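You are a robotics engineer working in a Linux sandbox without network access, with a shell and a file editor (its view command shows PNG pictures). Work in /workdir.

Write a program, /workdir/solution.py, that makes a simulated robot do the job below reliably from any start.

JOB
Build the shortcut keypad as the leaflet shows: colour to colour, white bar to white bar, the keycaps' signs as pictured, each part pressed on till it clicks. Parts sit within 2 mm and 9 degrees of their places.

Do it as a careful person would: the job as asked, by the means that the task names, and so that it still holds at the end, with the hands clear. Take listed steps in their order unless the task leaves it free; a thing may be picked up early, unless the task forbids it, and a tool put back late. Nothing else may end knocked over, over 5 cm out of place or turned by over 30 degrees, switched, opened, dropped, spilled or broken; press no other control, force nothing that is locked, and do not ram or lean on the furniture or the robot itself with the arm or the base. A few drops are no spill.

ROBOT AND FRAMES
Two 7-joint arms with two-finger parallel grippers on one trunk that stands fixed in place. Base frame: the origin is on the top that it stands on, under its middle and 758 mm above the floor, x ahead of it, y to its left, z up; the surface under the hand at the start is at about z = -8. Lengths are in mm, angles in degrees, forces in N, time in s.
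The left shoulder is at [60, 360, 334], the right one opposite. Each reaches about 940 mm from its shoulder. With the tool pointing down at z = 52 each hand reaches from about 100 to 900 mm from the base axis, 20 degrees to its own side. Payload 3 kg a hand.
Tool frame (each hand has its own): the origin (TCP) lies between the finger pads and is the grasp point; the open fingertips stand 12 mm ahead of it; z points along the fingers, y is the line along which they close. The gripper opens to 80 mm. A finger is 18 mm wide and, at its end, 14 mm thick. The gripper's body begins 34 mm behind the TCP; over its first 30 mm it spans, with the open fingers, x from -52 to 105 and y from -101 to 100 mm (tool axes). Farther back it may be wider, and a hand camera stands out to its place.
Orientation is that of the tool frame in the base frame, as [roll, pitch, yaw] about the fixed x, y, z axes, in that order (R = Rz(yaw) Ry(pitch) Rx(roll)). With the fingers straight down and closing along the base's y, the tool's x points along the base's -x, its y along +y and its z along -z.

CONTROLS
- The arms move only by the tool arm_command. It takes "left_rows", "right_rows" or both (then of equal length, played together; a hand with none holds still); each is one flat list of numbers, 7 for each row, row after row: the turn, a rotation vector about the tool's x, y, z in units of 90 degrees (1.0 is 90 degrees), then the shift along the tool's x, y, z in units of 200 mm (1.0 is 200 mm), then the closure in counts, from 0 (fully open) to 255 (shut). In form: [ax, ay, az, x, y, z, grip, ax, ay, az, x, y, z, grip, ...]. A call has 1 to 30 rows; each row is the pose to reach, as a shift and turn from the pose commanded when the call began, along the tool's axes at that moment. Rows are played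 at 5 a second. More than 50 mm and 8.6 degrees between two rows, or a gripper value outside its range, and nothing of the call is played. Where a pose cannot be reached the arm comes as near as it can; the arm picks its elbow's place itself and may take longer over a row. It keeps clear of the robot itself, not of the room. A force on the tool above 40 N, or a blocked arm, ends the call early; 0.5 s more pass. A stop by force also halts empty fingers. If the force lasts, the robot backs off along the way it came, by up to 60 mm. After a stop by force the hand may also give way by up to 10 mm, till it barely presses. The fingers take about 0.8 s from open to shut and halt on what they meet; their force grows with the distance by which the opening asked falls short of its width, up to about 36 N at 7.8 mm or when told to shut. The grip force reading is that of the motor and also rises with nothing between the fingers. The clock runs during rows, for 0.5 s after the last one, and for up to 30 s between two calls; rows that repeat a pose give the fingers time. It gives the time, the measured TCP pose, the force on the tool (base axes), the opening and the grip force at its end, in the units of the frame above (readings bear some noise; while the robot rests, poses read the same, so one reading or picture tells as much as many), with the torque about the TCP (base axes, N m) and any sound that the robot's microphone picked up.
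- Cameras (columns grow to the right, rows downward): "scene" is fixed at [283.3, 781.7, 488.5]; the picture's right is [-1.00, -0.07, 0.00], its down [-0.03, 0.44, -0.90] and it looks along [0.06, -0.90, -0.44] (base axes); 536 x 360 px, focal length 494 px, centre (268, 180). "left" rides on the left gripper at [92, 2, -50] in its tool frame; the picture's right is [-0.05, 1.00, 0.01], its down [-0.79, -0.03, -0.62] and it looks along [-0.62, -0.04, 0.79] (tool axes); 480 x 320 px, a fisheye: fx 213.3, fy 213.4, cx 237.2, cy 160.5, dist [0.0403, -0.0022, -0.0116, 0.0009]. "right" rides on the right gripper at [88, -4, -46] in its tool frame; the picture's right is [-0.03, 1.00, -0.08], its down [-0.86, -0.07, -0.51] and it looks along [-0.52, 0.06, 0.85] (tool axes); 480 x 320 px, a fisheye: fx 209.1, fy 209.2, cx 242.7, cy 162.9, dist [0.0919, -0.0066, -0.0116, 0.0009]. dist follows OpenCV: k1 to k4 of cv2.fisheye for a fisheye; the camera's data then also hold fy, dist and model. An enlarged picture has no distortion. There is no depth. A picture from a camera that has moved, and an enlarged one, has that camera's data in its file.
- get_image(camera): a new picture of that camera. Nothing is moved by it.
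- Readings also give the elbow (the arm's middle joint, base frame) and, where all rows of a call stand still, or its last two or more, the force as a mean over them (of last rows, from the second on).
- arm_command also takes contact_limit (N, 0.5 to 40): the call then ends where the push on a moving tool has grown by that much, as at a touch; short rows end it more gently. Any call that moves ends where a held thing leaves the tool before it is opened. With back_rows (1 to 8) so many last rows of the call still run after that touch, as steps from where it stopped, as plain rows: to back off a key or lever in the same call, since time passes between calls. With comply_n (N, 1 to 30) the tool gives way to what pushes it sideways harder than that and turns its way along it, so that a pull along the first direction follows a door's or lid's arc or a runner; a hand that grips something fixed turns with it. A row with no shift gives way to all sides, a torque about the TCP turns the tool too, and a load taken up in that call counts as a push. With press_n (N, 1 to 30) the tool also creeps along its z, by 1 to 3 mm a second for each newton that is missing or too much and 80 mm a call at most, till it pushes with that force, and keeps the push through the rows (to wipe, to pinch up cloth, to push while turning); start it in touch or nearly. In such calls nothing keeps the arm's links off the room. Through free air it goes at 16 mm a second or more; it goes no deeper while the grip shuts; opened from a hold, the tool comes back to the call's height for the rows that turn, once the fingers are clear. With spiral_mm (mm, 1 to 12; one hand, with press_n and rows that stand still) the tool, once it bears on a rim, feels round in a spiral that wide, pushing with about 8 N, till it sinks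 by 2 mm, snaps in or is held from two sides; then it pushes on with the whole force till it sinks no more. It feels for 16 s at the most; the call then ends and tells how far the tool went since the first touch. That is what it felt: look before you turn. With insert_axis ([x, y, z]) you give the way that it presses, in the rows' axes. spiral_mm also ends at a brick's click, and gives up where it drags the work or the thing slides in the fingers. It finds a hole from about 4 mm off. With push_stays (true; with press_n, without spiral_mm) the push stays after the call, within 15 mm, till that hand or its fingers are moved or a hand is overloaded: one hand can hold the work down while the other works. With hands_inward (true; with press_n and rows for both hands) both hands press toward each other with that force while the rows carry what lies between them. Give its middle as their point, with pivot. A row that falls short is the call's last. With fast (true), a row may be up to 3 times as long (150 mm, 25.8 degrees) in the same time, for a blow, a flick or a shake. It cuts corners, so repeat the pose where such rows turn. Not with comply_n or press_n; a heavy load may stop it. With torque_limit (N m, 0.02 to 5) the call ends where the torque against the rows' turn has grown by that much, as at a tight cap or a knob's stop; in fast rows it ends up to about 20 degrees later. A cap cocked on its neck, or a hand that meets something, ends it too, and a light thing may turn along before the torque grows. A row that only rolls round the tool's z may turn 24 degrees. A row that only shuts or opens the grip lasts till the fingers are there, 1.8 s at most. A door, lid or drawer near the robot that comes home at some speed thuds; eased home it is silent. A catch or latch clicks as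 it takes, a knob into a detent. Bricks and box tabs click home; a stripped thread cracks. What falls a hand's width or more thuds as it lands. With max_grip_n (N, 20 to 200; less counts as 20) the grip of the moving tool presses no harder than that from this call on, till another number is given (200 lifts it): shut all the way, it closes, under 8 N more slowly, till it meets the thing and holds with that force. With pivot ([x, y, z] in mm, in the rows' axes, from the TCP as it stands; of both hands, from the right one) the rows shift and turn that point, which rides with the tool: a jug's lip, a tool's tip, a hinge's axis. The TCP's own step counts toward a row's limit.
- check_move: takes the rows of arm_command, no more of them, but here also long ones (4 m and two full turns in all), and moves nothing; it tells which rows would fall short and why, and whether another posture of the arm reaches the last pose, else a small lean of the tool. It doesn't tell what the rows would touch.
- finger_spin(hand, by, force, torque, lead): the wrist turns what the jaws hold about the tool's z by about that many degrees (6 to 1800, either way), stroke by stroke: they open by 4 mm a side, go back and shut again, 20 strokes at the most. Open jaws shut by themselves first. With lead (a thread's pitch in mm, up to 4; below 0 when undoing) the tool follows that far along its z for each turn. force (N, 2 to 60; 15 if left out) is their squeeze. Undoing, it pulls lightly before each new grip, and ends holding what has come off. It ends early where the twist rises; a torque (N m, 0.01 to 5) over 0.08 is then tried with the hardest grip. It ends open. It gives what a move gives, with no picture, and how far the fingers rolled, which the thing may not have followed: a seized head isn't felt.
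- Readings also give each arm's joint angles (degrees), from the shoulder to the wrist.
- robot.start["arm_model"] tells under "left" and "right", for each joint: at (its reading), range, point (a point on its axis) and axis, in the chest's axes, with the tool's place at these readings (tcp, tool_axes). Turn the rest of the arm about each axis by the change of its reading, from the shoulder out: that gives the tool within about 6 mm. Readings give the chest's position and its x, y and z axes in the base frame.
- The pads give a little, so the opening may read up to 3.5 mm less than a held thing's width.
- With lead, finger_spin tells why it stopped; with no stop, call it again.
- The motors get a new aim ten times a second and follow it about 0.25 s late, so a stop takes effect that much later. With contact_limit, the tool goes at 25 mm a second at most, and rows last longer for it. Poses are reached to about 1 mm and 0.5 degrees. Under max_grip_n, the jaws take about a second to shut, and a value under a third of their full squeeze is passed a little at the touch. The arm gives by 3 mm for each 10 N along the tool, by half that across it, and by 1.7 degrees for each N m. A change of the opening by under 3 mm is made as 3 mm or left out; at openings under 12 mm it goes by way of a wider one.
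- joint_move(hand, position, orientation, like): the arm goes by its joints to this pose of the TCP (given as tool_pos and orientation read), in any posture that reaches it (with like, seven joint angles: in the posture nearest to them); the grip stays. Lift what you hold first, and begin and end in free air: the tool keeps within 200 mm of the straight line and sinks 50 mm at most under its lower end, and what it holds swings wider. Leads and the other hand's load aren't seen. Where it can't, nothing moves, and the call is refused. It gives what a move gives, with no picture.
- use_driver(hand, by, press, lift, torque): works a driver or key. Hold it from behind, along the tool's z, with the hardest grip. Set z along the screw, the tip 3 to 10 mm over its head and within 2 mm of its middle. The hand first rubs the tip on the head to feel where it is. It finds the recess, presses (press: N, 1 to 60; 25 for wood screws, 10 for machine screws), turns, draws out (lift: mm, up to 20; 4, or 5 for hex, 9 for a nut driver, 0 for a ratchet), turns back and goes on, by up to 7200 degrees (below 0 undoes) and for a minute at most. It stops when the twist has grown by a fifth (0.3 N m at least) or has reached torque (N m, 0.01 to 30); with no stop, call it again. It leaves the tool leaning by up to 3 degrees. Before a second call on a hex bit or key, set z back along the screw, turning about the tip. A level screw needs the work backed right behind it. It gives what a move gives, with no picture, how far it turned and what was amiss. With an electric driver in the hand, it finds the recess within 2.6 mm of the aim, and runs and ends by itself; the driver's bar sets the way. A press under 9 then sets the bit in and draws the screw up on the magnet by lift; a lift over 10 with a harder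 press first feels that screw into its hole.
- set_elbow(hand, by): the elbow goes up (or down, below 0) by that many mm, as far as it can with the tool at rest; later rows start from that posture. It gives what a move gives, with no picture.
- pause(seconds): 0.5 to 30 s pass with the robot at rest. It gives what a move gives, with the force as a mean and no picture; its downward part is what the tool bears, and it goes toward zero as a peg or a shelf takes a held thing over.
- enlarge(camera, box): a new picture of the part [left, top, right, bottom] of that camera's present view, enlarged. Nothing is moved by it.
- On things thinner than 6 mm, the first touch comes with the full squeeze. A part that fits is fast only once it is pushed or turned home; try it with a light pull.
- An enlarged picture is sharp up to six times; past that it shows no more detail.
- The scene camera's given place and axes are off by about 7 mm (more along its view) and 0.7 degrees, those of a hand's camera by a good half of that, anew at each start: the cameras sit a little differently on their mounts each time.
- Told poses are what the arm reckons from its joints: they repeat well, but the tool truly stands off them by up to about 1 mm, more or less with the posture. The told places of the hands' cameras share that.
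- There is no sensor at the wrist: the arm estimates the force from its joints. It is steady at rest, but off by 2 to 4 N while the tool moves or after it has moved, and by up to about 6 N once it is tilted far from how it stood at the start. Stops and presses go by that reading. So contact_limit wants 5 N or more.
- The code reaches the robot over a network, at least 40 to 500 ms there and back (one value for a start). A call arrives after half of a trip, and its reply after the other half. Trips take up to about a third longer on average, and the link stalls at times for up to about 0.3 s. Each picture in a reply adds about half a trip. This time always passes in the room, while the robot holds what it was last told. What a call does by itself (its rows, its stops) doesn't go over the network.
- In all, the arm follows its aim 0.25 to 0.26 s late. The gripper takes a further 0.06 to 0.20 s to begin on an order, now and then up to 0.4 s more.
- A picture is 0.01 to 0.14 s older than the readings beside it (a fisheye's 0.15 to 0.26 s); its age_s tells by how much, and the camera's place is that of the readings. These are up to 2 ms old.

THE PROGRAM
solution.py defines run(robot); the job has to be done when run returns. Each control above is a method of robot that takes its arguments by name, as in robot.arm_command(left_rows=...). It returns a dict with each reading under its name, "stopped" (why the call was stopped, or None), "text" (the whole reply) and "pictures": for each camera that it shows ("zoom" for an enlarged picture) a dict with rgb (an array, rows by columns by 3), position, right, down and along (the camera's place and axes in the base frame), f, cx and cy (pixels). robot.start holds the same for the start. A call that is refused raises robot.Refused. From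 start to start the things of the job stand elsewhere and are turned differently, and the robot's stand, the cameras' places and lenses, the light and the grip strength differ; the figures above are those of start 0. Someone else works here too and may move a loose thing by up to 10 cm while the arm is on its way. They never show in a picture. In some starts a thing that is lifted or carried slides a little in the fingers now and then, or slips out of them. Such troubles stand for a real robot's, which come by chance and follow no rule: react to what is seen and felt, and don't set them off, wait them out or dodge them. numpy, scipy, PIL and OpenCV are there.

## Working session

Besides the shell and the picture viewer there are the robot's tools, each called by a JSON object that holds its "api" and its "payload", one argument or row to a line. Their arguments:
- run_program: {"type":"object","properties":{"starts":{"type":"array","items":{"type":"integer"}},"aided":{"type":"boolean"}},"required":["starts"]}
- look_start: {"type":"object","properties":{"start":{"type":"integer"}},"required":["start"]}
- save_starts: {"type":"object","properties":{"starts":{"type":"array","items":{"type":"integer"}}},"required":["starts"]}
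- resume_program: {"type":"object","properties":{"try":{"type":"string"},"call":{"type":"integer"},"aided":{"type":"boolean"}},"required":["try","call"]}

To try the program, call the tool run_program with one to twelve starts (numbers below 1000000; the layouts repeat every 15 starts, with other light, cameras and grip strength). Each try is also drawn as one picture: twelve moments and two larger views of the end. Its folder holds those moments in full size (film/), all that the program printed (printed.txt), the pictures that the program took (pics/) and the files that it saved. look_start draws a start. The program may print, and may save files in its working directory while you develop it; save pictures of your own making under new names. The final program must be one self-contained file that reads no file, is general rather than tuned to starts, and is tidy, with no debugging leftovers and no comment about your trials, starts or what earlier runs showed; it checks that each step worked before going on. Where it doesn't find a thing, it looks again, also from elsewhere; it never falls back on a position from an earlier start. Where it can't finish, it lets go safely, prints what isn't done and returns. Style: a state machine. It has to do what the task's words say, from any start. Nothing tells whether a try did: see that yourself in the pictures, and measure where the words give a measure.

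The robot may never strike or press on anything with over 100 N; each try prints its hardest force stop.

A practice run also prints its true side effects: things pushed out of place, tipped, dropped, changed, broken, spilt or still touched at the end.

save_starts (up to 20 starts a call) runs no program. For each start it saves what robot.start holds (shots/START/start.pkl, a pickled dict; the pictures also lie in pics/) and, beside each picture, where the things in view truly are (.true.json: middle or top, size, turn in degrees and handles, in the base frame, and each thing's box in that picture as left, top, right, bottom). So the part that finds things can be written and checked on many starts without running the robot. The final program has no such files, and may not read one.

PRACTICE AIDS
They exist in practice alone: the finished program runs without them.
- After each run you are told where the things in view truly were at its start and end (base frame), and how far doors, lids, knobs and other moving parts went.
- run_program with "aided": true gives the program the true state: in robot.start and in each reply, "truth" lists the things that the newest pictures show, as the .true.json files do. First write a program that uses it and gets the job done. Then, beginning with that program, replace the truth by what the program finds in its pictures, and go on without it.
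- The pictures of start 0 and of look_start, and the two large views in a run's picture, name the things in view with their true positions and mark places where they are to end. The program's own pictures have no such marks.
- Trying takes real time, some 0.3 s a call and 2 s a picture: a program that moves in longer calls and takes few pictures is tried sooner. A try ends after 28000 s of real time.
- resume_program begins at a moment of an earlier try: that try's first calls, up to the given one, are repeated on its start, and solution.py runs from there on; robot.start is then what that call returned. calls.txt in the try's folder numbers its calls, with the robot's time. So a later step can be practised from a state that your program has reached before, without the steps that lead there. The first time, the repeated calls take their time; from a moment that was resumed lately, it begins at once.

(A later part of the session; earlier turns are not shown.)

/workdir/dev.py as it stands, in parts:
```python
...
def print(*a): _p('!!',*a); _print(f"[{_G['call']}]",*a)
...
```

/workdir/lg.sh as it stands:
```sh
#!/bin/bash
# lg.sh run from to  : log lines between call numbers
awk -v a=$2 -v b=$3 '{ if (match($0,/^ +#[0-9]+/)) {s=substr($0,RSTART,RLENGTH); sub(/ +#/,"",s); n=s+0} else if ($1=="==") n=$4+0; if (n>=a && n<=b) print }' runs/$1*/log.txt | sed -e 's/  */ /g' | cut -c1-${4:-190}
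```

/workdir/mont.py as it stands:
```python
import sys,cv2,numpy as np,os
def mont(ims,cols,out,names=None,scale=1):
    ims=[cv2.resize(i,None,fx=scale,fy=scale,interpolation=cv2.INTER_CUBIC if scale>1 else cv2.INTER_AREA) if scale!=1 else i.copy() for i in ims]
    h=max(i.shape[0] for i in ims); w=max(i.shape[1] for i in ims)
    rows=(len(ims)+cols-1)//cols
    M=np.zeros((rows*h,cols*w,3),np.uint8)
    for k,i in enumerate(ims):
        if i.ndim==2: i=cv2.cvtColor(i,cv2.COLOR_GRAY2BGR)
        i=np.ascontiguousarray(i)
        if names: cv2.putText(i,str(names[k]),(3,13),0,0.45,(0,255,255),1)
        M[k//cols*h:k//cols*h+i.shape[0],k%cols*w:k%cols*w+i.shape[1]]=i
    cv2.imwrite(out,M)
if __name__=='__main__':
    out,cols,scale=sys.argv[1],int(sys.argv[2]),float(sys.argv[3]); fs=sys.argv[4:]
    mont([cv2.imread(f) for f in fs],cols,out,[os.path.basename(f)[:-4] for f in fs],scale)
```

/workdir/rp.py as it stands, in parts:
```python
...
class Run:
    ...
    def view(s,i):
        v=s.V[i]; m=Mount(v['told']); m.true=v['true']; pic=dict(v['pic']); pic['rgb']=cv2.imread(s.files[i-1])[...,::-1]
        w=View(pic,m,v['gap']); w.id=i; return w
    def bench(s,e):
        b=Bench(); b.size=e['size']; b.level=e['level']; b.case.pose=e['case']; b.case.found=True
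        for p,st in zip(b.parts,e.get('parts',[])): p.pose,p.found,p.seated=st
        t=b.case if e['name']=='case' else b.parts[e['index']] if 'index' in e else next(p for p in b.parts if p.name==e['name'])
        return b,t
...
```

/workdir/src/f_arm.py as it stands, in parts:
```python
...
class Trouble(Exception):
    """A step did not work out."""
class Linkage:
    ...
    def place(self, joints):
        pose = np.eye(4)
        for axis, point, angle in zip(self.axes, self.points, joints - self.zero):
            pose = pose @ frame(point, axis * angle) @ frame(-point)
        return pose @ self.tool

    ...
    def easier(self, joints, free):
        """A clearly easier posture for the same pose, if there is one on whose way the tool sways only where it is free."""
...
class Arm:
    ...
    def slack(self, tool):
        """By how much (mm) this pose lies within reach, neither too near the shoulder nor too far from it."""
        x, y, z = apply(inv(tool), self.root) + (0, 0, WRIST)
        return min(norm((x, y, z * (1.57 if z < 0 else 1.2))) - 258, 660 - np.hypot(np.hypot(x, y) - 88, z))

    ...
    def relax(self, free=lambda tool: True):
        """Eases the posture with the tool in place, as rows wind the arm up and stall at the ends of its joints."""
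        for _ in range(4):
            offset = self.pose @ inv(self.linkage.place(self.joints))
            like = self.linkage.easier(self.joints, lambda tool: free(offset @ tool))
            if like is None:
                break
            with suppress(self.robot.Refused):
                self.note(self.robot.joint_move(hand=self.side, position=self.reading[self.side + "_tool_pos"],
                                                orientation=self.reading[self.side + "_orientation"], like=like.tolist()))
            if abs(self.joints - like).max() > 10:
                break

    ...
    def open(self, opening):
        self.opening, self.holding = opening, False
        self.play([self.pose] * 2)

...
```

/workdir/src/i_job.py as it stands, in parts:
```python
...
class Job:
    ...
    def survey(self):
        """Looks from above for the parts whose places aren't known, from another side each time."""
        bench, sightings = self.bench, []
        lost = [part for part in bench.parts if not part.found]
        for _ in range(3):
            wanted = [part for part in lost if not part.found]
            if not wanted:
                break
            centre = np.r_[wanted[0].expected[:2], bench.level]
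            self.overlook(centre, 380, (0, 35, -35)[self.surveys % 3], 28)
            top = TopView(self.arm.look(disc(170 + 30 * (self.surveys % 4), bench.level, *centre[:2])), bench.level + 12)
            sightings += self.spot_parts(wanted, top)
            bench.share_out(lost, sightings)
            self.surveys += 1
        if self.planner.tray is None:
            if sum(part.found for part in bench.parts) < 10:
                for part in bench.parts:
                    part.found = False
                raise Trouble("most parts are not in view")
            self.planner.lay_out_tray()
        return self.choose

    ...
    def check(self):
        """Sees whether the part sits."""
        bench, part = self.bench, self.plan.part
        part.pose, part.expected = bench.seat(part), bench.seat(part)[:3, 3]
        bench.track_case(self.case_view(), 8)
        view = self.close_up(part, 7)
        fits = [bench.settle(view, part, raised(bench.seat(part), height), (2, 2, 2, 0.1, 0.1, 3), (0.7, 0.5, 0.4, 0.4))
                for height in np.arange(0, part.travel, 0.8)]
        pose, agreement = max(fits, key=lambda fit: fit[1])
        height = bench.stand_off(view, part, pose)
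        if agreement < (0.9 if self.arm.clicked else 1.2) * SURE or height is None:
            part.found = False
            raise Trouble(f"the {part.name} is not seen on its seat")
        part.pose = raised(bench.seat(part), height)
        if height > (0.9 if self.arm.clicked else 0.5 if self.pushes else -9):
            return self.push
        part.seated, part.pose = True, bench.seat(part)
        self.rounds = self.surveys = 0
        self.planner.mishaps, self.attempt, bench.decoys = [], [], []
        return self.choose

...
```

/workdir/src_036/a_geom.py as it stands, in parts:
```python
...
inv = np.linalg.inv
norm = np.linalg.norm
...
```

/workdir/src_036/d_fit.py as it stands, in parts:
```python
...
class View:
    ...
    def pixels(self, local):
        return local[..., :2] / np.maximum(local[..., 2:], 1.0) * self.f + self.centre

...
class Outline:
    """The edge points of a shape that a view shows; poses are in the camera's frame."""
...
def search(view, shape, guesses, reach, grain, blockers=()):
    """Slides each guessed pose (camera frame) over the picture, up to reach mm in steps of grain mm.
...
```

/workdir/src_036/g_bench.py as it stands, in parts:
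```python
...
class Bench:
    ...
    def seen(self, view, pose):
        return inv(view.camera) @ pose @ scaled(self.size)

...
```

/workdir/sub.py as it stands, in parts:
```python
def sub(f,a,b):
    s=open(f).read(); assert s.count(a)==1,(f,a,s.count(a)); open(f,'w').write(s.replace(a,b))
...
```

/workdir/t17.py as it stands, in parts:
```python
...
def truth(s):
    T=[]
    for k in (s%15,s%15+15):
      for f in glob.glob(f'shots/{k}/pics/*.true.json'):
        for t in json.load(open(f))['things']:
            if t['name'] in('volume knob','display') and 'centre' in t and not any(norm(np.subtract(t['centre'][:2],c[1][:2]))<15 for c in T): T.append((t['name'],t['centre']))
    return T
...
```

```bash
cd /workdir && ./lg.sh 038_start89 535 600 2000 | sed -e 's/row [0-9, ]* (/(/' | cut -c1-200 | awk '!/check:/ || (++n%8==1)'
```

```text
 #536 23r [262.3, -103.8, 92.3] F [1.1, 1.7, 0.5] gap 27.2 [ 51 18 12 140 -39 14 -116]
 find_standing v134 blue keycap q=1.00 [ 298.6 -129.36 19.17][ 0. 0. 145.5] d [-0.77 0.21 -2.24][-0. -0. 0.5] hue 0.01
 #539 5r [303.3, -132.2, 52.4] F [2.1, 1.7, -0.7] gap 27.2 [ 51 29 9 130 -41 14 -116]
 find_standing v135 blue keycap q=1.00 [ 298. -128.96 19.17][ 0. 0. 145.3] d [0.72 0.01 0. ][ 0. 0. -0.2] hue 0.00
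== grip call 540 t=754 real=624 left blue keycap
 check: left hand would fall short: (row 15: joint 4 at its end (1 is at the shoulder); short by 11.0 mm and 4.0 degrees; another posture of the arm reaches the last pose)
 #549 3r [302.7, -131.6, 53.1] F [2.5, 0.0, -0.1] gap 27.2 
 CENTRE 0.6 [ 302.54 -132.09 33.99] calls 1 first [ 0.76 -0.11] left [0.16 0.49]
 #550 10r {'contact_limit': 8} [302.6, -131.8, 33.1] F [0.7, 0.0, -0.2] gap 27.2 
 #551 2r [302.6, -131.7, 33.1] F [0.7, 0.0, -0.2] gap 16.3 
 #552 4r [302.3, -132.0, 60.7] F [1.3, 1.4, -2.0] gap 16.3 
== carry call 552 t=765 real=633 left blue keycap
 check: left hand would fall short: (row 27: joint 1, 4 at its end (1 is at the shoulder); short by 19.0 mm and 0.0 degrees; another posture of the arm reaches the last pose)
 check: left hand would fall short: (row 18: joint 2, 4 at its end (1 is at the shoulder); short by 10.0 mm and 0.0 degrees; another posture of the arm reaches the last pose)
!! Setback in carry: no way leads there
== recover call 568 t=765 real=644 left blue keycap
 #569 2r [302.3, -132.1, 60.7] F [1.3, 1.4, -1.9] gap 16.3 
== set_down call 569 t=771 real=645 left blue keycap
 #571 5r [238.5, -120.2, 40.5] F [0.7, -0.6, -0.3] gap 16.3 [ 61 27 4 135 -47 11 -104]
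 #572 9r {'contact_limit': 8} [238.0, -120.6, 33.3] F [0.1, 0.1, -1.0] gap 16.3 [ 62 28 3 135 -48 10 -103]
 #573 2r [238.0, -120.7, 33.3] F [0.0, 0.1, -0.9] gap 26.2 
 #574 4r [238.6, -121.0, 60.1] F [1.1, 0.2, -0.9] gap 26.2 
== approach call 574 t=779 real=652 left blue keycap
 PLAN cost 3.9 left yaw 180 rest None grasp 0/12 twist 81 radius 504 hand 70 fingers [26.62 99. ]
 #577 26r [269.4, -142.3, 92.9] F [0.8, -1.4, -0.4] gap 26.2 [ 73 26 -7 120 13 46 21]
 find_standing v136 blue keycap q=0.98 [ 234.42 -118.56 19.17][ 0. 0. 145.2] d [-1.24 0. -0.2 ][-0. 0. -0.2] hue 0.01
 #580 5r [229.5, -115.3, 52.0] F [1.7, -2.2, 0.4] gap 26.2 [ 74 26 -5 128 15 37 22]
 find_standing v137 blue keycap q=1.00 [ 235.28 -118.63 19.17][ 0. 0. 145.2] d [-0.74 -0.43 0. ][ 0. 0. -0.] hue 0.01
== grip call 581 t=789 real=660 left blue keycap
 check: left hand would fall short: (row 17: joint 1, 4 at its end (1 is at the shoulder); short by 12.0 mm and 0.0 degrees; another posture of the arm reaches the last pose)
 check: left hand would fall short: (row 27: joint 2, 4 at its end (1 is at the shoulder); short by 31.0 mm and 0.0 degrees; another posture of the arm reaches the last pose)
!! Setback in grip: the blue keycap can't be carried there with this grasp
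== recover call 597 t=789 real=668 left blue keycap
 #598 2r [229.3, -115.6, 60.4] F [1.6, 0.0, -1.3] gap 26.2 
== approach call 598 t=796 real=670 left blue keycap
 PLAN cost 4.3 left yaw 0 rest None grasp 0/-12 twist 80 radius 514 hand 75 fingers [26.62 99. ]
```

```bash
cd /workdir && ./lg.sh 038_start74 550 730 2000 | grep -v "check:\|PART" | cut -c1-170 | grep -v "^ #" | head -70; ls runs/038_start74/o148*
```

```text
== check call 550 t=829 real=699 left orange keycap
 find v147 case q=0.95 [193.63 124.6 15.43][ 0. -0. -94.8] d [0.16 0.19 0.12][ 0. -0. 0.] 
 settle v148 orange keycap q=0.07 [152.62 127.63 21.36][ 0. 0. -96.1] d [ 0.43 0.22 -0.93][ 0. 0. -1.3] hue 0.02
 settle v148 orange keycap q=0.16 [152.1 128. 23.35][ 0. 0. -96.6] d [ 0.1 -0.33 0.27][ 0. 0. -1.8] hue 0.03
 settle v148 orange keycap q=0.18 [152.93 128.32 24.03][ -0. -0. -93.8] d [-0.28 0.47 0.14][-0. -0. 1.1] hue 0.03
 settle v148 orange keycap q=0.09 [152.18 128.58 25.36][ -0. -0. -93.6] d [-0.47 -0.29 0.67][-0. -0. 1.3] hue 0.04
 settle v148 orange keycap q=0.11 [152.34 129.04 26.47][ 0. 0. -97.3] d [-0.95 -0.17 0.98][-0. 0. -2.5] hue 0.03
 STAND orange keycap 1.77 [-0.28 0.47 1.74][-0. -0. 1.1]
== recover call 552 t=829 real=701 left orange keycap
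== survey call 553 t=832 real=702 left orange keycap
 find v150 orange keycap q=0.68 [154.48 128.67 18.4 ][ 0. -0. 28.9] d [-2.94 9.13 -0.9 ][ 0. -0. 28.9] hue 0.00
 find v150 orange keycap q=0.67 [197.95 152.73 19.21][ 0. -0. 85.6] d [-3.47 7.2 -0.09][ 0. -0. 85.6] hue 0.29
 find v150 orange keycap q=0.69 [192.95 96.06 19.58][ 0. -0. -4.8] d [-4.46 -7.48 0.28][ 0. -0. -4.8] hue 0.14
 find v151 orange keycap q=0.19 [318.69 -19.58 19.12][-0. 0. -6.7] d [-0.73 0.89 -0.18][-0. 0. -6.7] hue 0.00
 find v150 knob q=0.35 [154.11 156.63 20.07][ 0. -0. 0.] d [-1.3 11.09 0.76][ 0. -0. 0.] 
 find v150 knob q=0.45 [192.14 123.58 18.41][ 0. 0. -0.] d [ 14.73 -11.96 -0.89][ 0. 0. -0.] 
 find v150 knob q=0.29 [185.92 95.32 19.4 ][-0. 0. 0.] d [ 14.51 -12.22 0.1 ][-0. 0. 0.] 
 find v150 knob q=0.17 [145.83 95.92 18.42][0. 0. 0.] d [ 14.42 -11.62 -0.88][0. 0. 0.] 
 find v150 knob q=0.29 [154.04 160.6 18.55][-0. -0. -0.] d [-11.37 -6.94 -0.76][-0. -0. -0.] 
 find v150 knob q=0.27 [155.31 161.32 18.43][0. 0. 0.] d [ 11.89 -12.22 -0.87][0. 0. 0.] 
 find v152 knob q=0.15 [ 65.05 262.57 19.56][ 0. 0. -0.] d [13.63 -8.96 0.26][ 0. 0. -0.] 
 find v153 knob q=0.28 [59.74 -6.64 19.94][ 0. -0. 0.] d [ -5.67 -10.18 0.64][ 0. -0. 0.] 
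 find v154 knob q=0.30 [230.94 129.03 20.37][0. 0. 0.] d [-8.47 5.5 1.07][0. 0. 0.] 
 find v155 knob q=0.11 [ -7.4 257.54 18.82][ 0. -0. 0.] d [ 3.18 -11.99 -0.49][ 0. -0. 0.] 
 find v152 knob q=0.08 [ 87.09 287.14 19.16][ 0. -0. 0.] d [-8.33 1.6 -0.15][ 0. -0. 0.] 
 find v152 knob q=0.16 [ 47.01 270.17 20.18][ 0. -0. -0.] d [ 9.59 14.63 0.88][ 0. -0. -0.] 
 find v157 orange keycap q=0.69 [154.02 129.3 19.32][ 0. 0. 27.7] d [-3.15 11.04 0.01][ 0. 0. 27.7] hue 0.00
 find v157 orange keycap q=0.65 [197.82 156.39 19.23][ 0. -0. -5.5] d [-5.35 10.13 -0.07][ 0. -0. -5.5] hue 0.41
 find v158 orange keycap q=0.12 [-129.65 139.43 19.29][-0. 0. -0.5] d [-8.82 1.17 -0.01][-0. 0. -0.5] hue 0.00
 find v157 orange keycap q=0.53 [192.66 95.83 19.31][-0. 0. -4.6] d [-0.51 -8.44 0.01][-0. 0. -4.6] hue 0.18
 find v157 knob q=0.33 [156.42 157.02 18.05][0. 0. 0.] d [-4.76 10.75 -1.26][0. 0. 0.] 
 find v157 knob q=0.25 [155.36 109.21 19.55][ 0. 0. -0.] d [-15.81 2.95 0.25][ 0. 0. -0.] 
 find v159 knob q=0.00 [141.17 392.27 19.3 ][0. 0. 0.] d [0. 0. 0.][0. 0. 0.] 
 find v160 knob q=0.24 [-26.27 31.71 19.36][-0. -0. -0.] d [12.56 -0.56 0.06][-0. -0. -0.] 
 find v157 knob q=0.25 [137.12 118.74 19.46][-0. -0. 0.] d [ 5.95 12.47 0.16][-0. -0. 0.] 
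 find v157 knob q=0.29 [155.24 161.14 20.02][ 0. -0. 0.] d [-11.93 -5.13 0.71][ 0. -0. 0.] 
 find v157 knob q=0.20 [143.21 172.67 18.45][-0. -0. 0.] d [ 0.03 0.4 -0.85][-0. -0. 0.] 
 find v159 knob q=0.27 [143.19 366.87 19.45][-0. -0. -0.] d [14.02 0.61 0.15][-0. -0. -0.] 
 find v161 knob q=0.27 [ 35.78 269.65 19.14][-0. 0. -0.] d [-17.39 -0.62 -0.16][-0. 0. -0.] 
 find v159 knob q=0.11 [123.9 333.87 18.34][ 0. 0. -0.] d [-7.27 11.6 -0.96][ 0. 0. -0.] 
 find v162 knob q=0.30 [ 55.41 -45.86 20.01][ 0. -0. 0.] d [-7.76 7.87 0.7 ][ 0. -0. 0.] 
 find v163 knob q=0.25 [385.15 158.11 18.37][0. 0. 0.] d [-10.02 3.84 -0.93][0. 0. 0.] 
 find v165 orange keycap q=0.44 [155.18 130.65 19.37][ 0. -0. -4.5] d [11.23 -2.97 0.07][ 0. -0. -4.5] hue 0.00
 find v165 orange keycap q=0.66 [197.39 153.06 19.55][ 0. 0. -4.5] d [-2.56 7.44 0.24][ 0. 0. -4.5] hue 0.34
 find v165 orange keycap q=0.72 [193.05 96.31 19.78][-0. 0. -4.7] d [-4.89 -7.32 0.47][-0. 0. -4.7] hue 0.12
 find v166 orange keycap q=0.67 [197.97 158.24 19.02][-0. -0. -5.] d [ 0.03 -7.39 -0.29][-0. -0. -5.] hue 0.33
 find v167 knob q=0.17 [ 295.49 -125.15 19.16][-0. 0. 0.] d [ 5.55 -6.78 -0.15][-0. 0. 0.] 
 find v165 knob q=0.27 [153.38 161.53 18.65][-0. -0. 0.] d [-2.56 13.9 -0.66][-0. -0. 0.] 
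 find v165 knob q=0.31 [148.63 96.93 18.87][ 0. -0. -0.] d [-15.32 -0.7 -0.43][ 0. -0. -0.] 
 find v166 knob q=0.31 [153.97 161.45 18.97][ 0. -0. -0.] d [-11.98 -6.18 -0.33][ 0. -0. -0.] 
 find v165 knob q=0.34 [152.41 161.6 18.63][-0. 0. 0.] d [ 8.46 -12.02 -0.67][-0. 0. 0.] 
 find v168 knob q=0.22 [-35.37 13.85 18.89][-0. -0. -0.] d [ 8.68 -7.78 -0.41][-0. -0. -0.] 
 find v165 knob q=0.20 [136.78 119.99 20.26][-0. -0. 0.] d [ 4.84 12.36 0.95][-0. -0. 0.] 
 find v169 knob q=0.17 [ 46.49 272.83 19.15][ 0. 0. -0.] d [-5.46 -0.79 -0.16][ 0. 0. -0.] 
 find v170 knob q=0.11 [-30.36 286.06 19.62][-0. 0. -0.] d [11.69 8.44 0.31][-0. 0. -0.] 
 find v171 knob q=0.22 [ 57.7 -16.71 18.19][-0. -0. -0.] d [-4.25 -4.33 -1.12][-0. -0. -0.] 
 find v172 knob q=0.15 [123.57 357.81 18.82][ 0. -0. 0.] d [-6.38 -7.82 -0.48][ 0. -0. 0.] 
 find v173 knob q=0.30 [362.89 193.61 19.38][ 0. 0. -0.] d [ 0.94 -4.01 0.08][ 0. 0. -0.] 
== survey call 592 t=862 real=742 left orange keycap
 find v175 orange keycap q=0.28 [395.18 0.77 19.29][-0. 0. -0.7] d [-0.13 -0.35 -0.02][-0. 0. -0.7] hue 0.29
 find v176 orange keycap q=0.63 [154.54 128.65 18.65][ 0. 0. 27.1] d [-2.78 9.53 -0.65][ 0. 0. 27.1] hue 0.00
 find v175 orange keycap q=0.31 [426.79 3.74 19.32][ 0. 0. -0.1] d [1.47 0.62 0.02][ 0. 0. -0.1] hue 0.28
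 find v177 orange keycap q=0.22 [-129.42 248.03 19.3 ][ 0. 0. -0.8] d [-4.73 -3.09 -0.01][ 0. 0. -0.8] hue 0.00
 find v178 knob q=0.22 [ 295.93 -124.17 18.86][ 0. 0. -0.] d [ 8.62 4.71 -0.45][ 0. 0. -0.] 
 find v179 knob q=0.20 [-85.55 -99.77 18.69][ 0. -0. -0.] d [-10.87 1.11 -0.61][ 0. -0. -0.] 
 find v179 knob q=0.16 [-66.01 -82.21 19.1 ][ 0. -0. 0.] d [-11.33 0.67 -0.21][ 0. -0. 0.] 
 find v179 knob q=0.25 [-103.9 -116.38 19.32][-0. -0. -0.] d [-11.21 0.5 0.01][-0. -0. -0.] 
 find v180 knob q=0.20 [-121.36 2.51 20.03][0. 0. 0.] d [-10.67 -6.61 0.72][0. 0. 0.] 
 find v176 knob q=0.28 [160.93 147.2 20.06][0. 0. 0.] d [-0.38 0.08 0.76][0. 0. 0.] 
 find v179 knob q=0.26 [-107.76 -30.59 19.53][-0. -0. 0.] d [0.93 8.29 0.23][-0. -0. 0.] 
runs/038_start74/o148_check_orange_keycap.jpg
```

```bash
cd /workdir && ./lg.sh 038_start76 347 358 200 | grep -v settle; grep "find v.* case" runs/038_start74/log.txt | sed -e 's/  */ /g' | awk '{print $2,$0}' | python3 -c "
import sys,re
for l in sys.stdin:
    d=re.search(r'd \[([^\]]*)\]\[([^\]]*)\]',l); a=[float(x) for x in d.group(1).split()]; b=[float(x) for x in d.group(2).split()]
    if max(abs(a[0]),abs(a[1]))>0.9 or abs(b[2])>.7: print(l.strip()[:130])
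"
```

```text
 #347 7r [342.9, -186.3, 26.1] F [-0.6, 2.1, 1.4] gap 14.0 
== press call 347 t=341 real=297 left purple switch
 #348 4r [343.0, -186.6, 26.0] F [-1.1, 3.1, 4.9] gap 13.8 
 #349 4r [342.9, -186.6, 25.9] F [-0.6, 3.3, 8.4] gap 13.8 
 #350 4r [342.9, -186.6, 25.8] F [-1.4, 5.3, 12.8] gap 13.8 
 #351 4r [342.9, -186.4, 24.7] F [-2.8, 4.2, 14.7] gap 13.8 ['heard: snap'] 
 #352 6r [342.9, -186.4, 24.6] F [-0.5, 2.9, 8.7] gap 13.8 
 #353 4r [342.9, -186.3, 24.7] F [0.1, -1.2, 2.0] gap 13.8 
 #354 2r [341.8, -185.4, 23.7] F [-1.0, 1.8, 1.6] gap 23.8 ['stopped in row 2 (left hand): the force on the tool passed its limit at 40 N (the readings are from after the '] 
 #355 4r [342.1, -185.1, 55.6] F [-0.7, 0.9, -2.7] gap 23.8 
== check call 355 t=352 real=307 left purple switch
 find v83 case q=0.99 [ 299.78 -157.82 10.36][-0. 0. 20.1] d [-0. 0.26 0.06][-0. 0. 0.] 
 STAND purple switch -0.13 [ 0.05 -0.33 0.39][ 0. -0. 0.2]
== change_arm call 357 t=352 real=309 left orange switch
 check: left hand would fall short: row 12, 13, 14, 15, 16 (row 12: the arm is stretched; short by 5.0 mm and 4.0 degrees; another posture of the arm reaches the last pose)
 check: left hand would fall short: row 12, 13, 14, 15, 16 (row 12: the arm is stretched; short by 14.0 mm and 10.0 degrees; no clear posture reaches the last pose from here; it does with the tool tur
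 check: left hand would fall short: row 13, 14, 15 (row 13: the arm is stretched; short by 12.0 mm and 12.0 degrees; another posture of the arm reaches the last pose)
 check: left hand would fall short: row 11, 12, 13, 14, 15, 16 (row 11: the arm is stretched; short by 21.0 mm and 17.0 degrees; no clear posture reaches the last pose from here; it does with the tool
 check: left hand would fall short: row 10, 11, 12, 13, 14, 15, 16 (row 10: the arm is stretched; short by 7.0 mm and 4.0 degrees; no clear posture reaches the last pose from here)
 check: left hand would fall short: row 11, 12, 13, 14, 15, 16 (row 11: the arm is stretched; short by 13.0 mm and 15.0 degrees; no clear posture reaches the last pose from here; it does with the tool
 check: left hand would fall short: row 12, 13, 14, 15, 16 (row 12: the arm is stretched; short by 20.0 mm and 16.0 degrees; no clear posture reaches the last pose from here; it does with the tool tur
 check: left hand would fall short: row 11, 12, 13, 14, 15, 16 (row 11: the arm is stretched; short by 7.0 mm and 4.0 degrees; no clear posture reaches the last pose from here; it does with the tool t
 check: left hand would fall short: row 12, 13, 14, 15, 16 (row 12: the arm is stretched; short by 13.0 mm and 14.0 degrees; no clear posture reaches the last pose from here; it does with the tool tur
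 check: left hand would fall short: row 10, 11, 12, 13, 14, 15, 16 (row 10: the arm is stretched; short by 10.0 mm and 7.0 degrees; no clear posture reaches the last pose from here)
 check: left hand would fall short: row 10, 11, 12, 13, 14, 15, 16 (row 10: the arm is stretched; short by 15.0 mm and 10.0 degrees; no clear posture reaches the last pose from here)
 check: left hand would fall short: row 10, 11, 12, 13, 14, 15, 16 (row 10: the arm is stretched; short by 6.0 mm and 5.0 degrees; no clear posture reaches the last pose from here)
 check: left hand would fall short: row 11, 12, 13, 14, 15, 16 (row 11: the arm is stretched; short by 13.0 mm and 10.0 degrees; no clear posture reaches the last pose from here; it does with the tool
 check: left hand would fall short: row 11, 12, 13, 14, 15, 16 (row 11: the arm is stretched; short by 19.0 mm and 13.0 degrees; no clear posture reaches the last pose from here)
 check: left hand would fall short: row 11, 12, 13, 14, 15, 16 (row 11: the arm is stretched; short by 10.0 mm and 8.0 degrees; no clear posture reaches the last pose from here; it does with the tool 
 check: left hand would fall short: row 10, 11, 12, 13, 14, 15, 16 (row 10: the arm is stretched; short by 17.0 mm and 12.0 degrees; no clear posture reaches the last pose from here)
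 check: left hand would fall short: row 10, 11, 12, 13, 14, 15, 16 (row 10: the arm is stretched; short by 23.0 mm and 14.0 degrees; no clear posture reaches the last pose from here)
 check: left hand would fall short: row 10, 11, 12, 13, 14, 15, 16 (row 10: the arm is stretched; short by 12.0 mm and 11.0 degrees; no clear posture reaches the last pose from here)
v4  find v4 case q=1.00 [198.57 122.76 29.34][ 0.2 0. -94.4] d [ 0.72 -4.94 -48.47][ 0.1 0.2 12.6]
v9  find v9 case q=1.00 [194.92 120.18 24.59][ 0. 0.2 -94.4] d [ -7.16 -15.95 -14.42][-0.1 0.1 0.1]
v10  find v10 case q=0.95 [195.42 122.34 23.54][ -0.2 0.1 -94.4] d [ -0.11 -10.29 -15.57][-0.2 -0. -0. ]
v11  find v11 case q=1.00 [193.24 120.97 25.7 ][ -0.1 -0.1 -94.4] d [ 7.55 -4.89 -29.54][ 0.1 -0.1 -0. ]
v12  find v12 case q=1.00 [193.72 122.92 24.08][ 0.1 -0.2 -94.4] d [ 4.9 2.32 -19.49][ 0.2 -0.1 -0. ]
v13  find v13 case q=0.99 [191.52 124.13 23.44][ 0. -0.3 -94.4] d [ 3.27 7.54 -15.04][ 0.2 -0.2 -0. ]
v14  find v14 case q=0.99 [190.41 122.58 24.86][ 0.1 -0.1 -94.4] d [ -4.03 13.73 -19.8 ][0.2 0. 0. ]
v113  find v113 case q=0.99 [191.7 122.6 15.2][ 0. -0. -94.1] d [ 0.03 -1.17 -0.11][0. 0. 0.3]
v244  find v244 case q=0.85 [189.81 124.94 18.59][ 0.1 -0.4 -94.9] d [ -0.9 14.7 -20.06][ 0.3 -0.2 -0.1]
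v245  find v245 case q=0.83 [190.76 121.14 18.15][ 0.3 -0.3 -94.9] d [ -5.35 7.97 -14.5 ][ 0.4 -0. -0. ]
v246  find v246 case q=0.76 [196.1 122.18 19.94][ 0.2 -0.1 -94.7] d [ -9.07 3.35 -29.75][0.2 0.1 0.2]
v247  find v247 case q=0.86 [197.59 122.57 19.07][ 0.3 0.1 -94.7] d [ -4.57 -5.09 -18.44][ 0.1 0.3 -0. ]
v248  find v248 case q=0.88 [199.57 125.87 17.78][ 0.2 0.3 -94.8] d [ 0.23 -8.96 -15.24][-0.1 0.3 -0.1]
v249  find v249 case q=0.77 [197.22 129.45 18.13][ 0. 0.2 -94.9] d [ 11.47 -9.84 -20.27][-0.1 0.1 -0.1]
v262  find v262 case q=0.85 [193.42 124.74 15.09][ 0. -0. -94.7] d [ 0.32 -2.02 -0.22][ 0. 0. -0.5]
v281  find v281 case q=0.74 [192.25 126.39 15.38][ -0. 0. -96.6] d [-1.48 -1.46 0.08][-0. -0. -1.8]
```

```bash
cd /workdir && ./lg.sh 038_start74 620 750 2000 | grep -v "check:\|PART\|find v.*knob\|find v.*orange" | cut -c1-170 | grep -v "^ #" | head -30; python mont.py v/a.png 3 0.7 runs/038_start74/o146* runs/038_start74/o148* $(ls runs/038_start74/o2*approach_orange* | head -1)
```

```text
== survey call 624 t=892 real=778 left orange keycap
== approach call 660 t=922 real=824 left orange keycap
 PLAN cost 1.7 left yaw 90 rest None grasp -37/0 twist -18 radius 248 hand 99 fingers [27.86 2.21]
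 find_standing v224 orange keycap q=0.76 [153.04 128.51 25.57][ 0. 0. 27.9] d [-2.02 -2.18 5.66][-0. 0. 31.] hue 0.00
== approach call 665 t=938 real=834 left orange keycap
 PLAN cost 1.0 left yaw 180 rest None grasp 0/12 twist -40 radius 249 hand 99 fingers [26.61 6.85]
 find_standing v225 orange keycap q=0.79 [152.99 128.84 25.57][ 0. 0. 28.] d [0.11 0.31 0. ][0. 0. 0.1] hue 0.00
 find_standing v226 orange keycap q=0.92 [153.19 128.45 25.57][ 0. 0. 27.3] d [-0.01 -0.43 0. ][ 0. 0. -0.6] hue 0.01
 find v227 case q=0.95 [193.8 124.65 15.25][ 0. -0. -94.8] d [-0.07 0.17 -0.05][0. 0. 0.] 
== grip call 679 t=954 real=852 left orange keycap
 CENTRE 0.6 [158.08 130.98 40.4 ] calls 1 first [0.42 0.52] left [-0.28 -0.28]
== carry call 684 t=965 real=862 left orange keycap
 find v228 case q=0.90 [193.64 124.97 15.3 ][ 0. -0. -94.8] d [-0.3 -0.19 -0.01][ 0. -0. -0.] 
 find_held v229 orange keycap q=0.89 [152.64 127.21 40.08][-3.5 -0.4 85.3] d [-0.53 0.38 -0.18][-2.3 1.9 0.2] hue 0.03
== align call 689 t=969 real=873 left orange keycap
 find v230 case q=0.89 [193.83 124.82 15.28][ 0. -0. -94.8] d [ 0.13 0.2 -0.02][ 0. -0. -0.] 
 find_held v231 orange keycap q=0.84 [152.34 128.05 26.49][-0.7 0.9 85.6] d [-0.79 0.11 -0.49][0.3 1.1 0.3] hue 0.05
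 CENTRE 0.25 [153.67 133.78 37.18] calls 3 first [-0.27 0.12] left [-0.67 0.42]
== insert call 695 t=980 real=889 left orange keycap
== press call 696 t=982 real=893 left orange keycap
== check call 700 t=989 real=903 left orange keycap
 find v232 case q=0.84 [193.76 124.93 15.32][ 0. -0. -94.8] d [-0.1 -0.08 0.01][ 0. -0. 0.1] 
 settle v233 orange keycap q=0.85 [152.48 128.01 21.97][ -0. -0. -94.3] d [ 0.35 -0.06 -0.26][ 0. -0. 0.5] hue 0.03
 settle v233 orange keycap q=0.85 [152.49 128.1 22.12][ -0. -0. -94.4] d [ 0.26 -0.05 -0.9 ][ 0. -0. 0.4] hue 0.03
 settle v233 orange keycap q=0.85 [152.48 128.06 22.03][ -0. -0. -94.3] d [ 0.31 -0.06 -1.79][ 0. -0. 0.5] hue 0.03
 settle v233 orange keycap q=0.85 [152.49 128.11 22.11][ -0. -0. -94.3] d [ 0.26 -0.05 -2.51][ 0. -0. 0.4] hue 0.03
 settle v233 orange keycap q=0.23 [152.53 126.29 23.85][ 0. -0. -94.6] d [ 2.07 0.14 -1.58][0. 0. 0.1] hue 0.02
 STAND orange keycap 0.17 [ 0.35 -0.06 -0.26][ 0. -0. 0.5]
== approach call 702 t=989 real=906 left blue keycap
 PLAN cost 5.6 left yaw None rest [227.4 -65.79 20.35][ 0. 0. 60.] grasp 37/0 twist 111 radius 544 hand 39 fingers [32.86 99. ]
```

View /workdir/v/a.png

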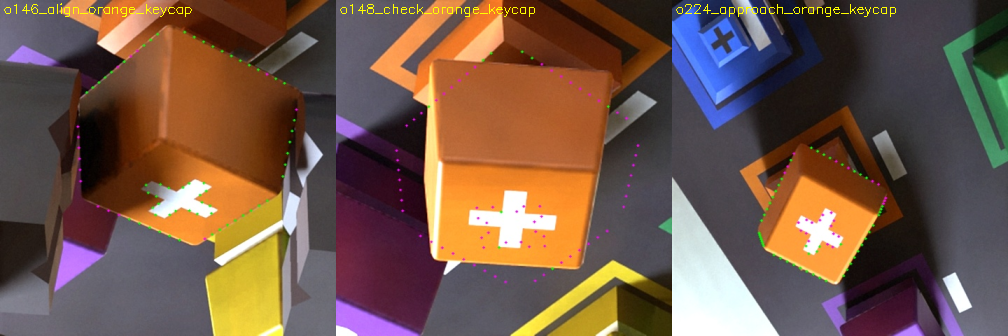

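```bash
cd /workdir && cat > e.py <<'E'
from sub import *
f='src/f_arm.py'
sub(f,"z * (1.57 if z < 0 else 1.2))) - 258","z * (2.2 if z < 0 else 1.5))) - 280")
sub(f,'''            offset = self.pose @ inv(self.linkage.place(self.joints))
            like = self.linkage.easier(self.joints, lambda tool: free(offset @ tool))
''','''            before = self.joints
            offset = self.pose @ inv(self.linkage.place(before))
            like = self.linkage.easier(before, lambda tool: free(offset @ tool))
''')
sub(f,"if abs(self.joints - like).max() > 10:","if norm(self.joints - like) > norm(before - like) / 2:")
sub('src/i_job.py','''            part.found = False
            raise Trouble(f"the {part.name} is not seen on its seat")''','''            raise Trouble(f"the {part.name} is not seen on its seat")''')
E
python e.py; cat t17.py; ls runs/038_start74 | grep -v "^o[0-9]"; ls runs/038_start74/pics | head -30
```

```text
exec(open('rp.py').read())
import os,json
def truth(s):
    T=[]
    for k in (s%15,s%15+15):
      for f in glob.glob(f'shots/{k}/pics/*.true.json'):
        for t in json.load(open(f))['things']:
            if t['name'] in('volume knob','display') and 'centre' in t and not any(norm(np.subtract(t['centre'][:2],c[1][:2]))<15 for c in T): T.append((t['name'],t['centre']))
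    return T
ims=[]
for d in sorted(glob.glob('runs/*')):
    if not os.path.exists(d+'/fits.pkl'): continue
    try: r=Run(d[5:])
    except Exception: continue
    E=[e for e in r.log if e['state']=='survey']
    if not E: continue
    e=E[0]; b,_=r.bench(e); top=TopView(r.view(e['view']-1),b.level+12)
    T=truth(int(d.split('start')[1]))
    o=d[5:]
    for n,c in sorted(T):
        p=b.parts[-1 if 'knob' in n else 0]; sp=sorted(top.parts(p),key=lambda s:-s[0])
        k=[(i,round(float(sc),2),round(float(norm(po[:2,3]-c[:2])))) for i,(sc,po) in enumerate(sp) if norm(po[:2,3]-c[:2])<18]
        q=[round(x['q'],2) for x in E if x['name']==p.name and norm(x['pose'][:2,3]-c[:2])<6 and x['view']<e['view']+12]
        o+=f' | {n[-4:]} {k[:1]} q{max(q,default=0)}'
    fq=[round(x['q'],2) for x in E if x['name']=='knob' and all(norm(x['pose'][:2,3]-c[:2])>8 for n,c in T) and x['view']<e['view']+12]
    print(o,'false',max(fq,default=0))
calls.txt
film
film.png
fits.pkl
log.txt
pics
printed.txt
room.npy
solution.py
000_left.json
000_left.png
000_right.json
000_right.png
000_scene.json
000_scene.png
008_zoom.json
008_zoom.png
009_zoom.json
009_zoom.png
010_zoom.json
010_zoom.png
012_zoom.json
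012_zoom.png
017_zoom.json
017_zoom.png
021_zoom.json
021_zoom.png
026_zoom.json
026_zoom.png
031_zoom.json
031_zoom.png
038_zoom.json
038_zoom.png
044_zoom.json
044_zoom.png
050_zoom.json
050_zoom.png
055_zoom.json
055_zoom.png
```

```bash
cd /workdir && python t17.py 2>&1 | tail -28; cat > t22.py <<'E'
exec(open('rp.py').read())
fs=[]
for d in sys.argv[1:]:
    r=Run(d); e=[e for e in r.log if e['state']=='survey'][0]
    for k in(-1,0): fs.append(r.files[e['view']-1+k]); print(cv2.imread(fs[-1]).shape, r.view(e['view']+k).f)
open('v/l.txt','w').write(' '.join(fs))
E
python t22.py 038_start74 031_start59 038_start60; python mont.py v/a.png 2 1 $(cat v/l.txt)
```

```text
023_start30 | play [(5, 0.52, 1)] q0.86 | knob [(1, 0.56, 4)] q0.67 | knob [(0, 0.6, 2)] q0.66 false 0.27
029_start31 | play [(1, 0.54, 4)] q0.92 | knob [(3, 0.47, 4)] q0.43 | knob [(5, 0.41, 3)] q0.78 false 0.34
029_start33 | play [(2, 0.55, 3)] q0.88 | knob [(1, 0.52, 4)] q0.45 | knob [(5, 0.43, 2)] q0.44 false 0.39
029_start35 | play [(2, 0.56, 16)] q0.92 | knob [(5, 0.42, 2)] q0.48 | knob [(4, 0.46, 3)] q0.77 false 0.44
029_start37 | play [(2, 0.57, 8)] q0.8 | knob [(3, 0.51, 3)] q0.64 | knob [(2, 0.54, 7)] q0.58 false 0.44
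029_start39 | play [(1, 0.55, 1)] q0.87 | knob [(4, 0.5, 4)] q0.81 | knob [(0, 0.54, 1)] q0.83 false 0.53
029_start42 | play [(4, 0.47, 11)] q0.87 | knob [(2, 0.54, 1)] q0.72 | knob [(18, 0.3, 6)] q0 false 0.34
031_start45 | play [(4, 0.54, 2)] q0.89 | knob [(0, 0.59, 4)] q0.37 | knob [(10, 0.28, 2)] q0.6 false 0.37
031_start46 | play [(1, 0.57, 1)] q0.91 | knob [(4, 0.45, 4)] q0.4 | knob [(10, 0.3, 2)] q0.6 false 0.42
031_start53 | play [(2, 0.57, 14)] q0.85 | knob [(13, 0.37, 4)] q0 | knob [(5, 0.42, 3)] q0.66 false 0.41
031_start54 | play [(3, 0.56, 4)] q0.82 | knob [(4, 0.51, 2)] q0.43 | knob [(0, 0.58, 3)] q0.45 false 0.47
031_start55 | play [(2, 0.52, 16)] q0.87 | knob [(7, 0.44, 4)] q0.68 | knob [(1, 0.52, 3)] q0.47 false 0.35
031_start56 | play [(0, 0.56, 6)] q0.9 | knob [(0, 0.53, 4)] q0.43 | knob [(6, 0.43, 2)] q0.78 false 0.33
031_start57 | play [(2, 0.54, 2)] q0.82 | knob [(7, 0.39, 0)] q0.66 | knob [(5, 0.44, 2)] q0.41 false 0.35
031_start58 | play [(3, 0.55, 4)] q0.92 | knob [(24, 0.3, 2)] q0 | knob [(12, 0.36, 4)] q0 false 0.45
031_start59 | play [(2, 0.53, 13)] q0.86 | knob [(8, 0.38, 2)] q0.73 | knob [(7, 0.4, 3)] q0.4 false 0.42
036_start45 | play [(4, 0.54, 1)] q0.91 | knob [(0, 0.59, 4)] q0.37 | knob [(10, 0.28, 2)] q0.67 false 0.39
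036_start54 | play [(3, 0.56, 14)] q0.9 | knob [(4, 0.5, 3)] q0.71 | knob [(0, 0.57, 2)] q0.78 false 0.51
036_start61 | play [(0, 0.56, 12)] q0.84 | knob [(5, 0.47, 3)] q0.74 | knob [(4, 0.48, 2)] q0.39 false 0.44
036_start71 | play [(2, 0.56, 9)] q0.9 | knob [(0, 0.56, 3)] q0.35 | knob [(4, 0.48, 2)] q0.8 false 0.44
036_start72 | play [(2, 0.52, 8)] q0.95 | knob [(20, 0.35, 1)] q0 | knob [(2, 0.53, 2)] q0.52 false 0.44
036_start74 | play [(2, 0.54, 14)] q0.89 | knob [(14, 0.37, 4)] q0 | knob [(7, 0.41, 2)] q0.64 false 0.33
038_start60 | play [(2, 0.55, 3)] q0.92 | knob [(3, 0.51, 4)] q0.83 | knob [(13, 0.29, 2)] q0 false 0.49
038_start63 | play [(2, 0.58, 1)] q0.91 | knob [(1, 0.56, 3)] q0.78 | knob [(5, 0.5, 3)] q0.43 false 0.41
038_start69 | play [(0, 0.57, 2)] q0.94 | knob [(6, 0.4, 3)] q0.39 | knob [(9, 0.37, 3)] q0.76 false 0.3
038_start74 | play [(2, 0.54, 14)] q0.86 | knob [(12, 0.39, 3)] q0 | knob [(7, 0.41, 2)] q0.71 false 0.37
038_start76 | play [(2, 0.55, 5)] q0.83 | knob [(2, 0.51, 4)] q0.76 | knob [(4, 0.49, 2)] q0.77 false 0.33
038_start89 | play [(2, 0.56, 1)] q0.84 | knob [(3, 0.5, 2)] q0.68 | knob [(5, 0.42, 2)] q0.4 false 0.39
(480, 480, 3) 510.5
(480, 480, 3) 1099.9
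(480, 480, 3) 509.5
(480, 480, 3) 1091.3
(480, 480, 3) 504.0
(480, 480, 3) 1085.5
```

View /workdir/v/a.png

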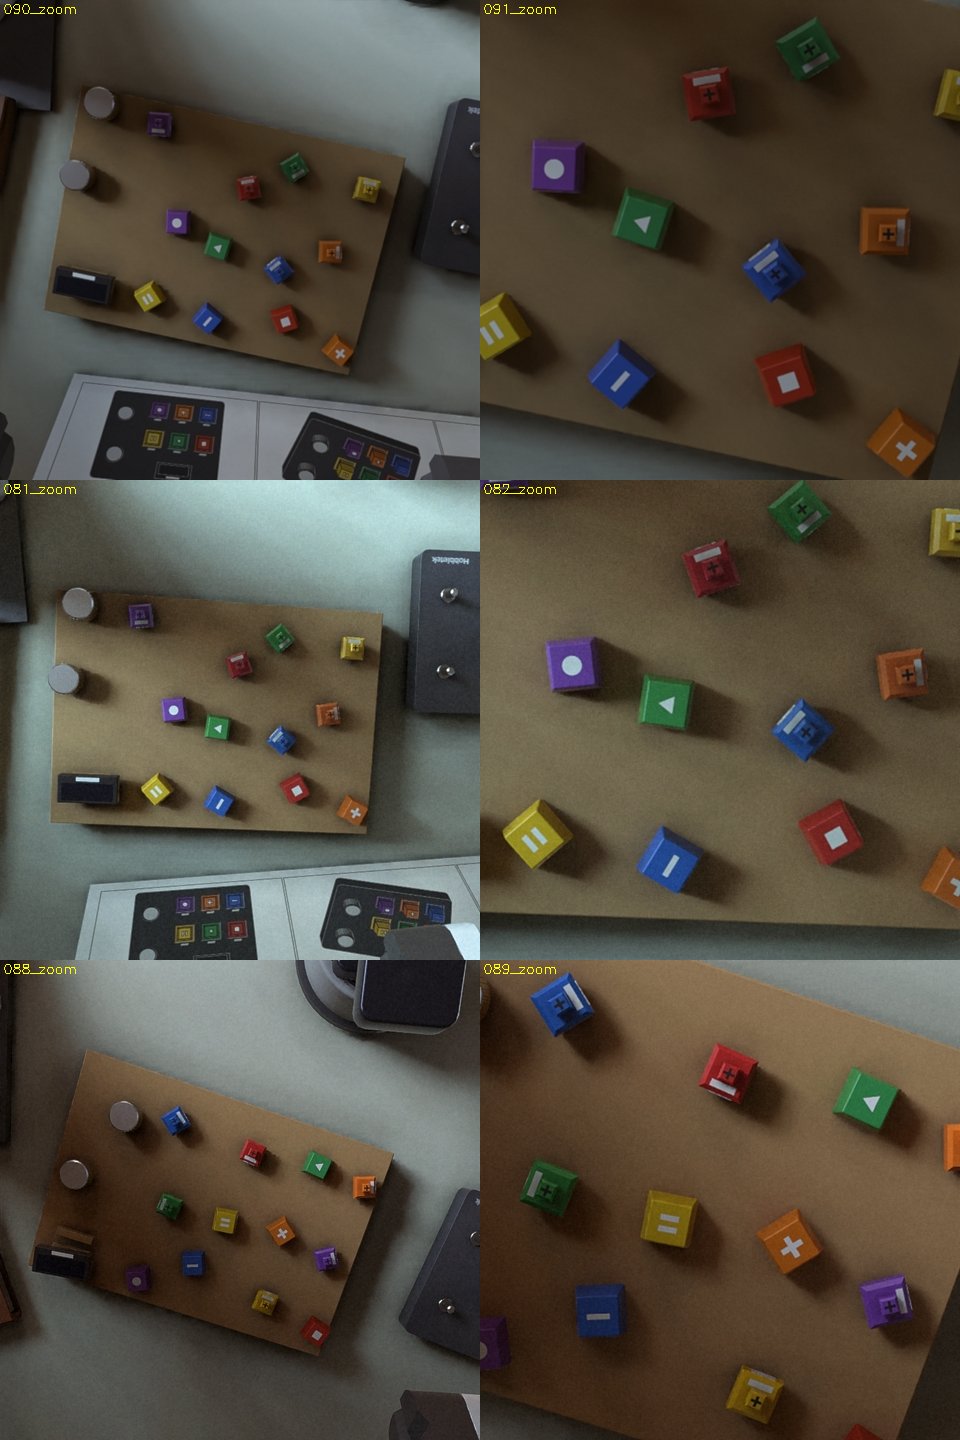

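```bash
cd /workdir && cat > t23.py <<'E'
exec(open('t17.py').read().split("ims=[]")[0])
ims=[]
for d in sorted(glob.glob('runs/03[168]*')):
    r=Run(d[5:]); T=[c for n,c in truth(int(d.split('start')[1])) if 'knob' in n]
    E=[e for e in r.log if e['state']=='survey' and e['name']=='knob' and any(norm(e['pose'][:2,3]-c[:2])<6 for c in T) and e['q']<.5]
    for e in E[:1]:
        b,p=r.bench(e); v=r.view(e['view']); o=Outline(v,p.shape,b.seen(v,e['pose'])); c=o.pixels.mean(0)
        M=np.array([[2.5,0,125-2.5*c[0]],[0,2.5,125-2.5*c[1]]]); im=cv2.warpAffine(cv2.convertScaleAbs(v.rgb[...,::-1],alpha=110/v.rgb.mean()),M,(250,250),flags=cv2.INTER_CUBIC)
        for u in o.pixels[::2]: u=M@np.r_[u,1]; cv2.circle(im,(int(u[0]*16),int(u[1]*16)),12,(0,255,0),-1,cv2.LINE_AA,4)
        cv2.putText(im,f"{d[5:]} {e['q']:.2f}",(3,14),0,.45,(0,255,255),1); ims.append(im)
ims=ims[:12]; ims+=[ims[0]*0]*(-len(ims)%4)
cv2.imwrite('v/a.png',np.vstack([np.hstack(ims[i:i+4]) for i in range(0,len(ims),4)]))
E
python t23.py
```

```text
(no output)
```

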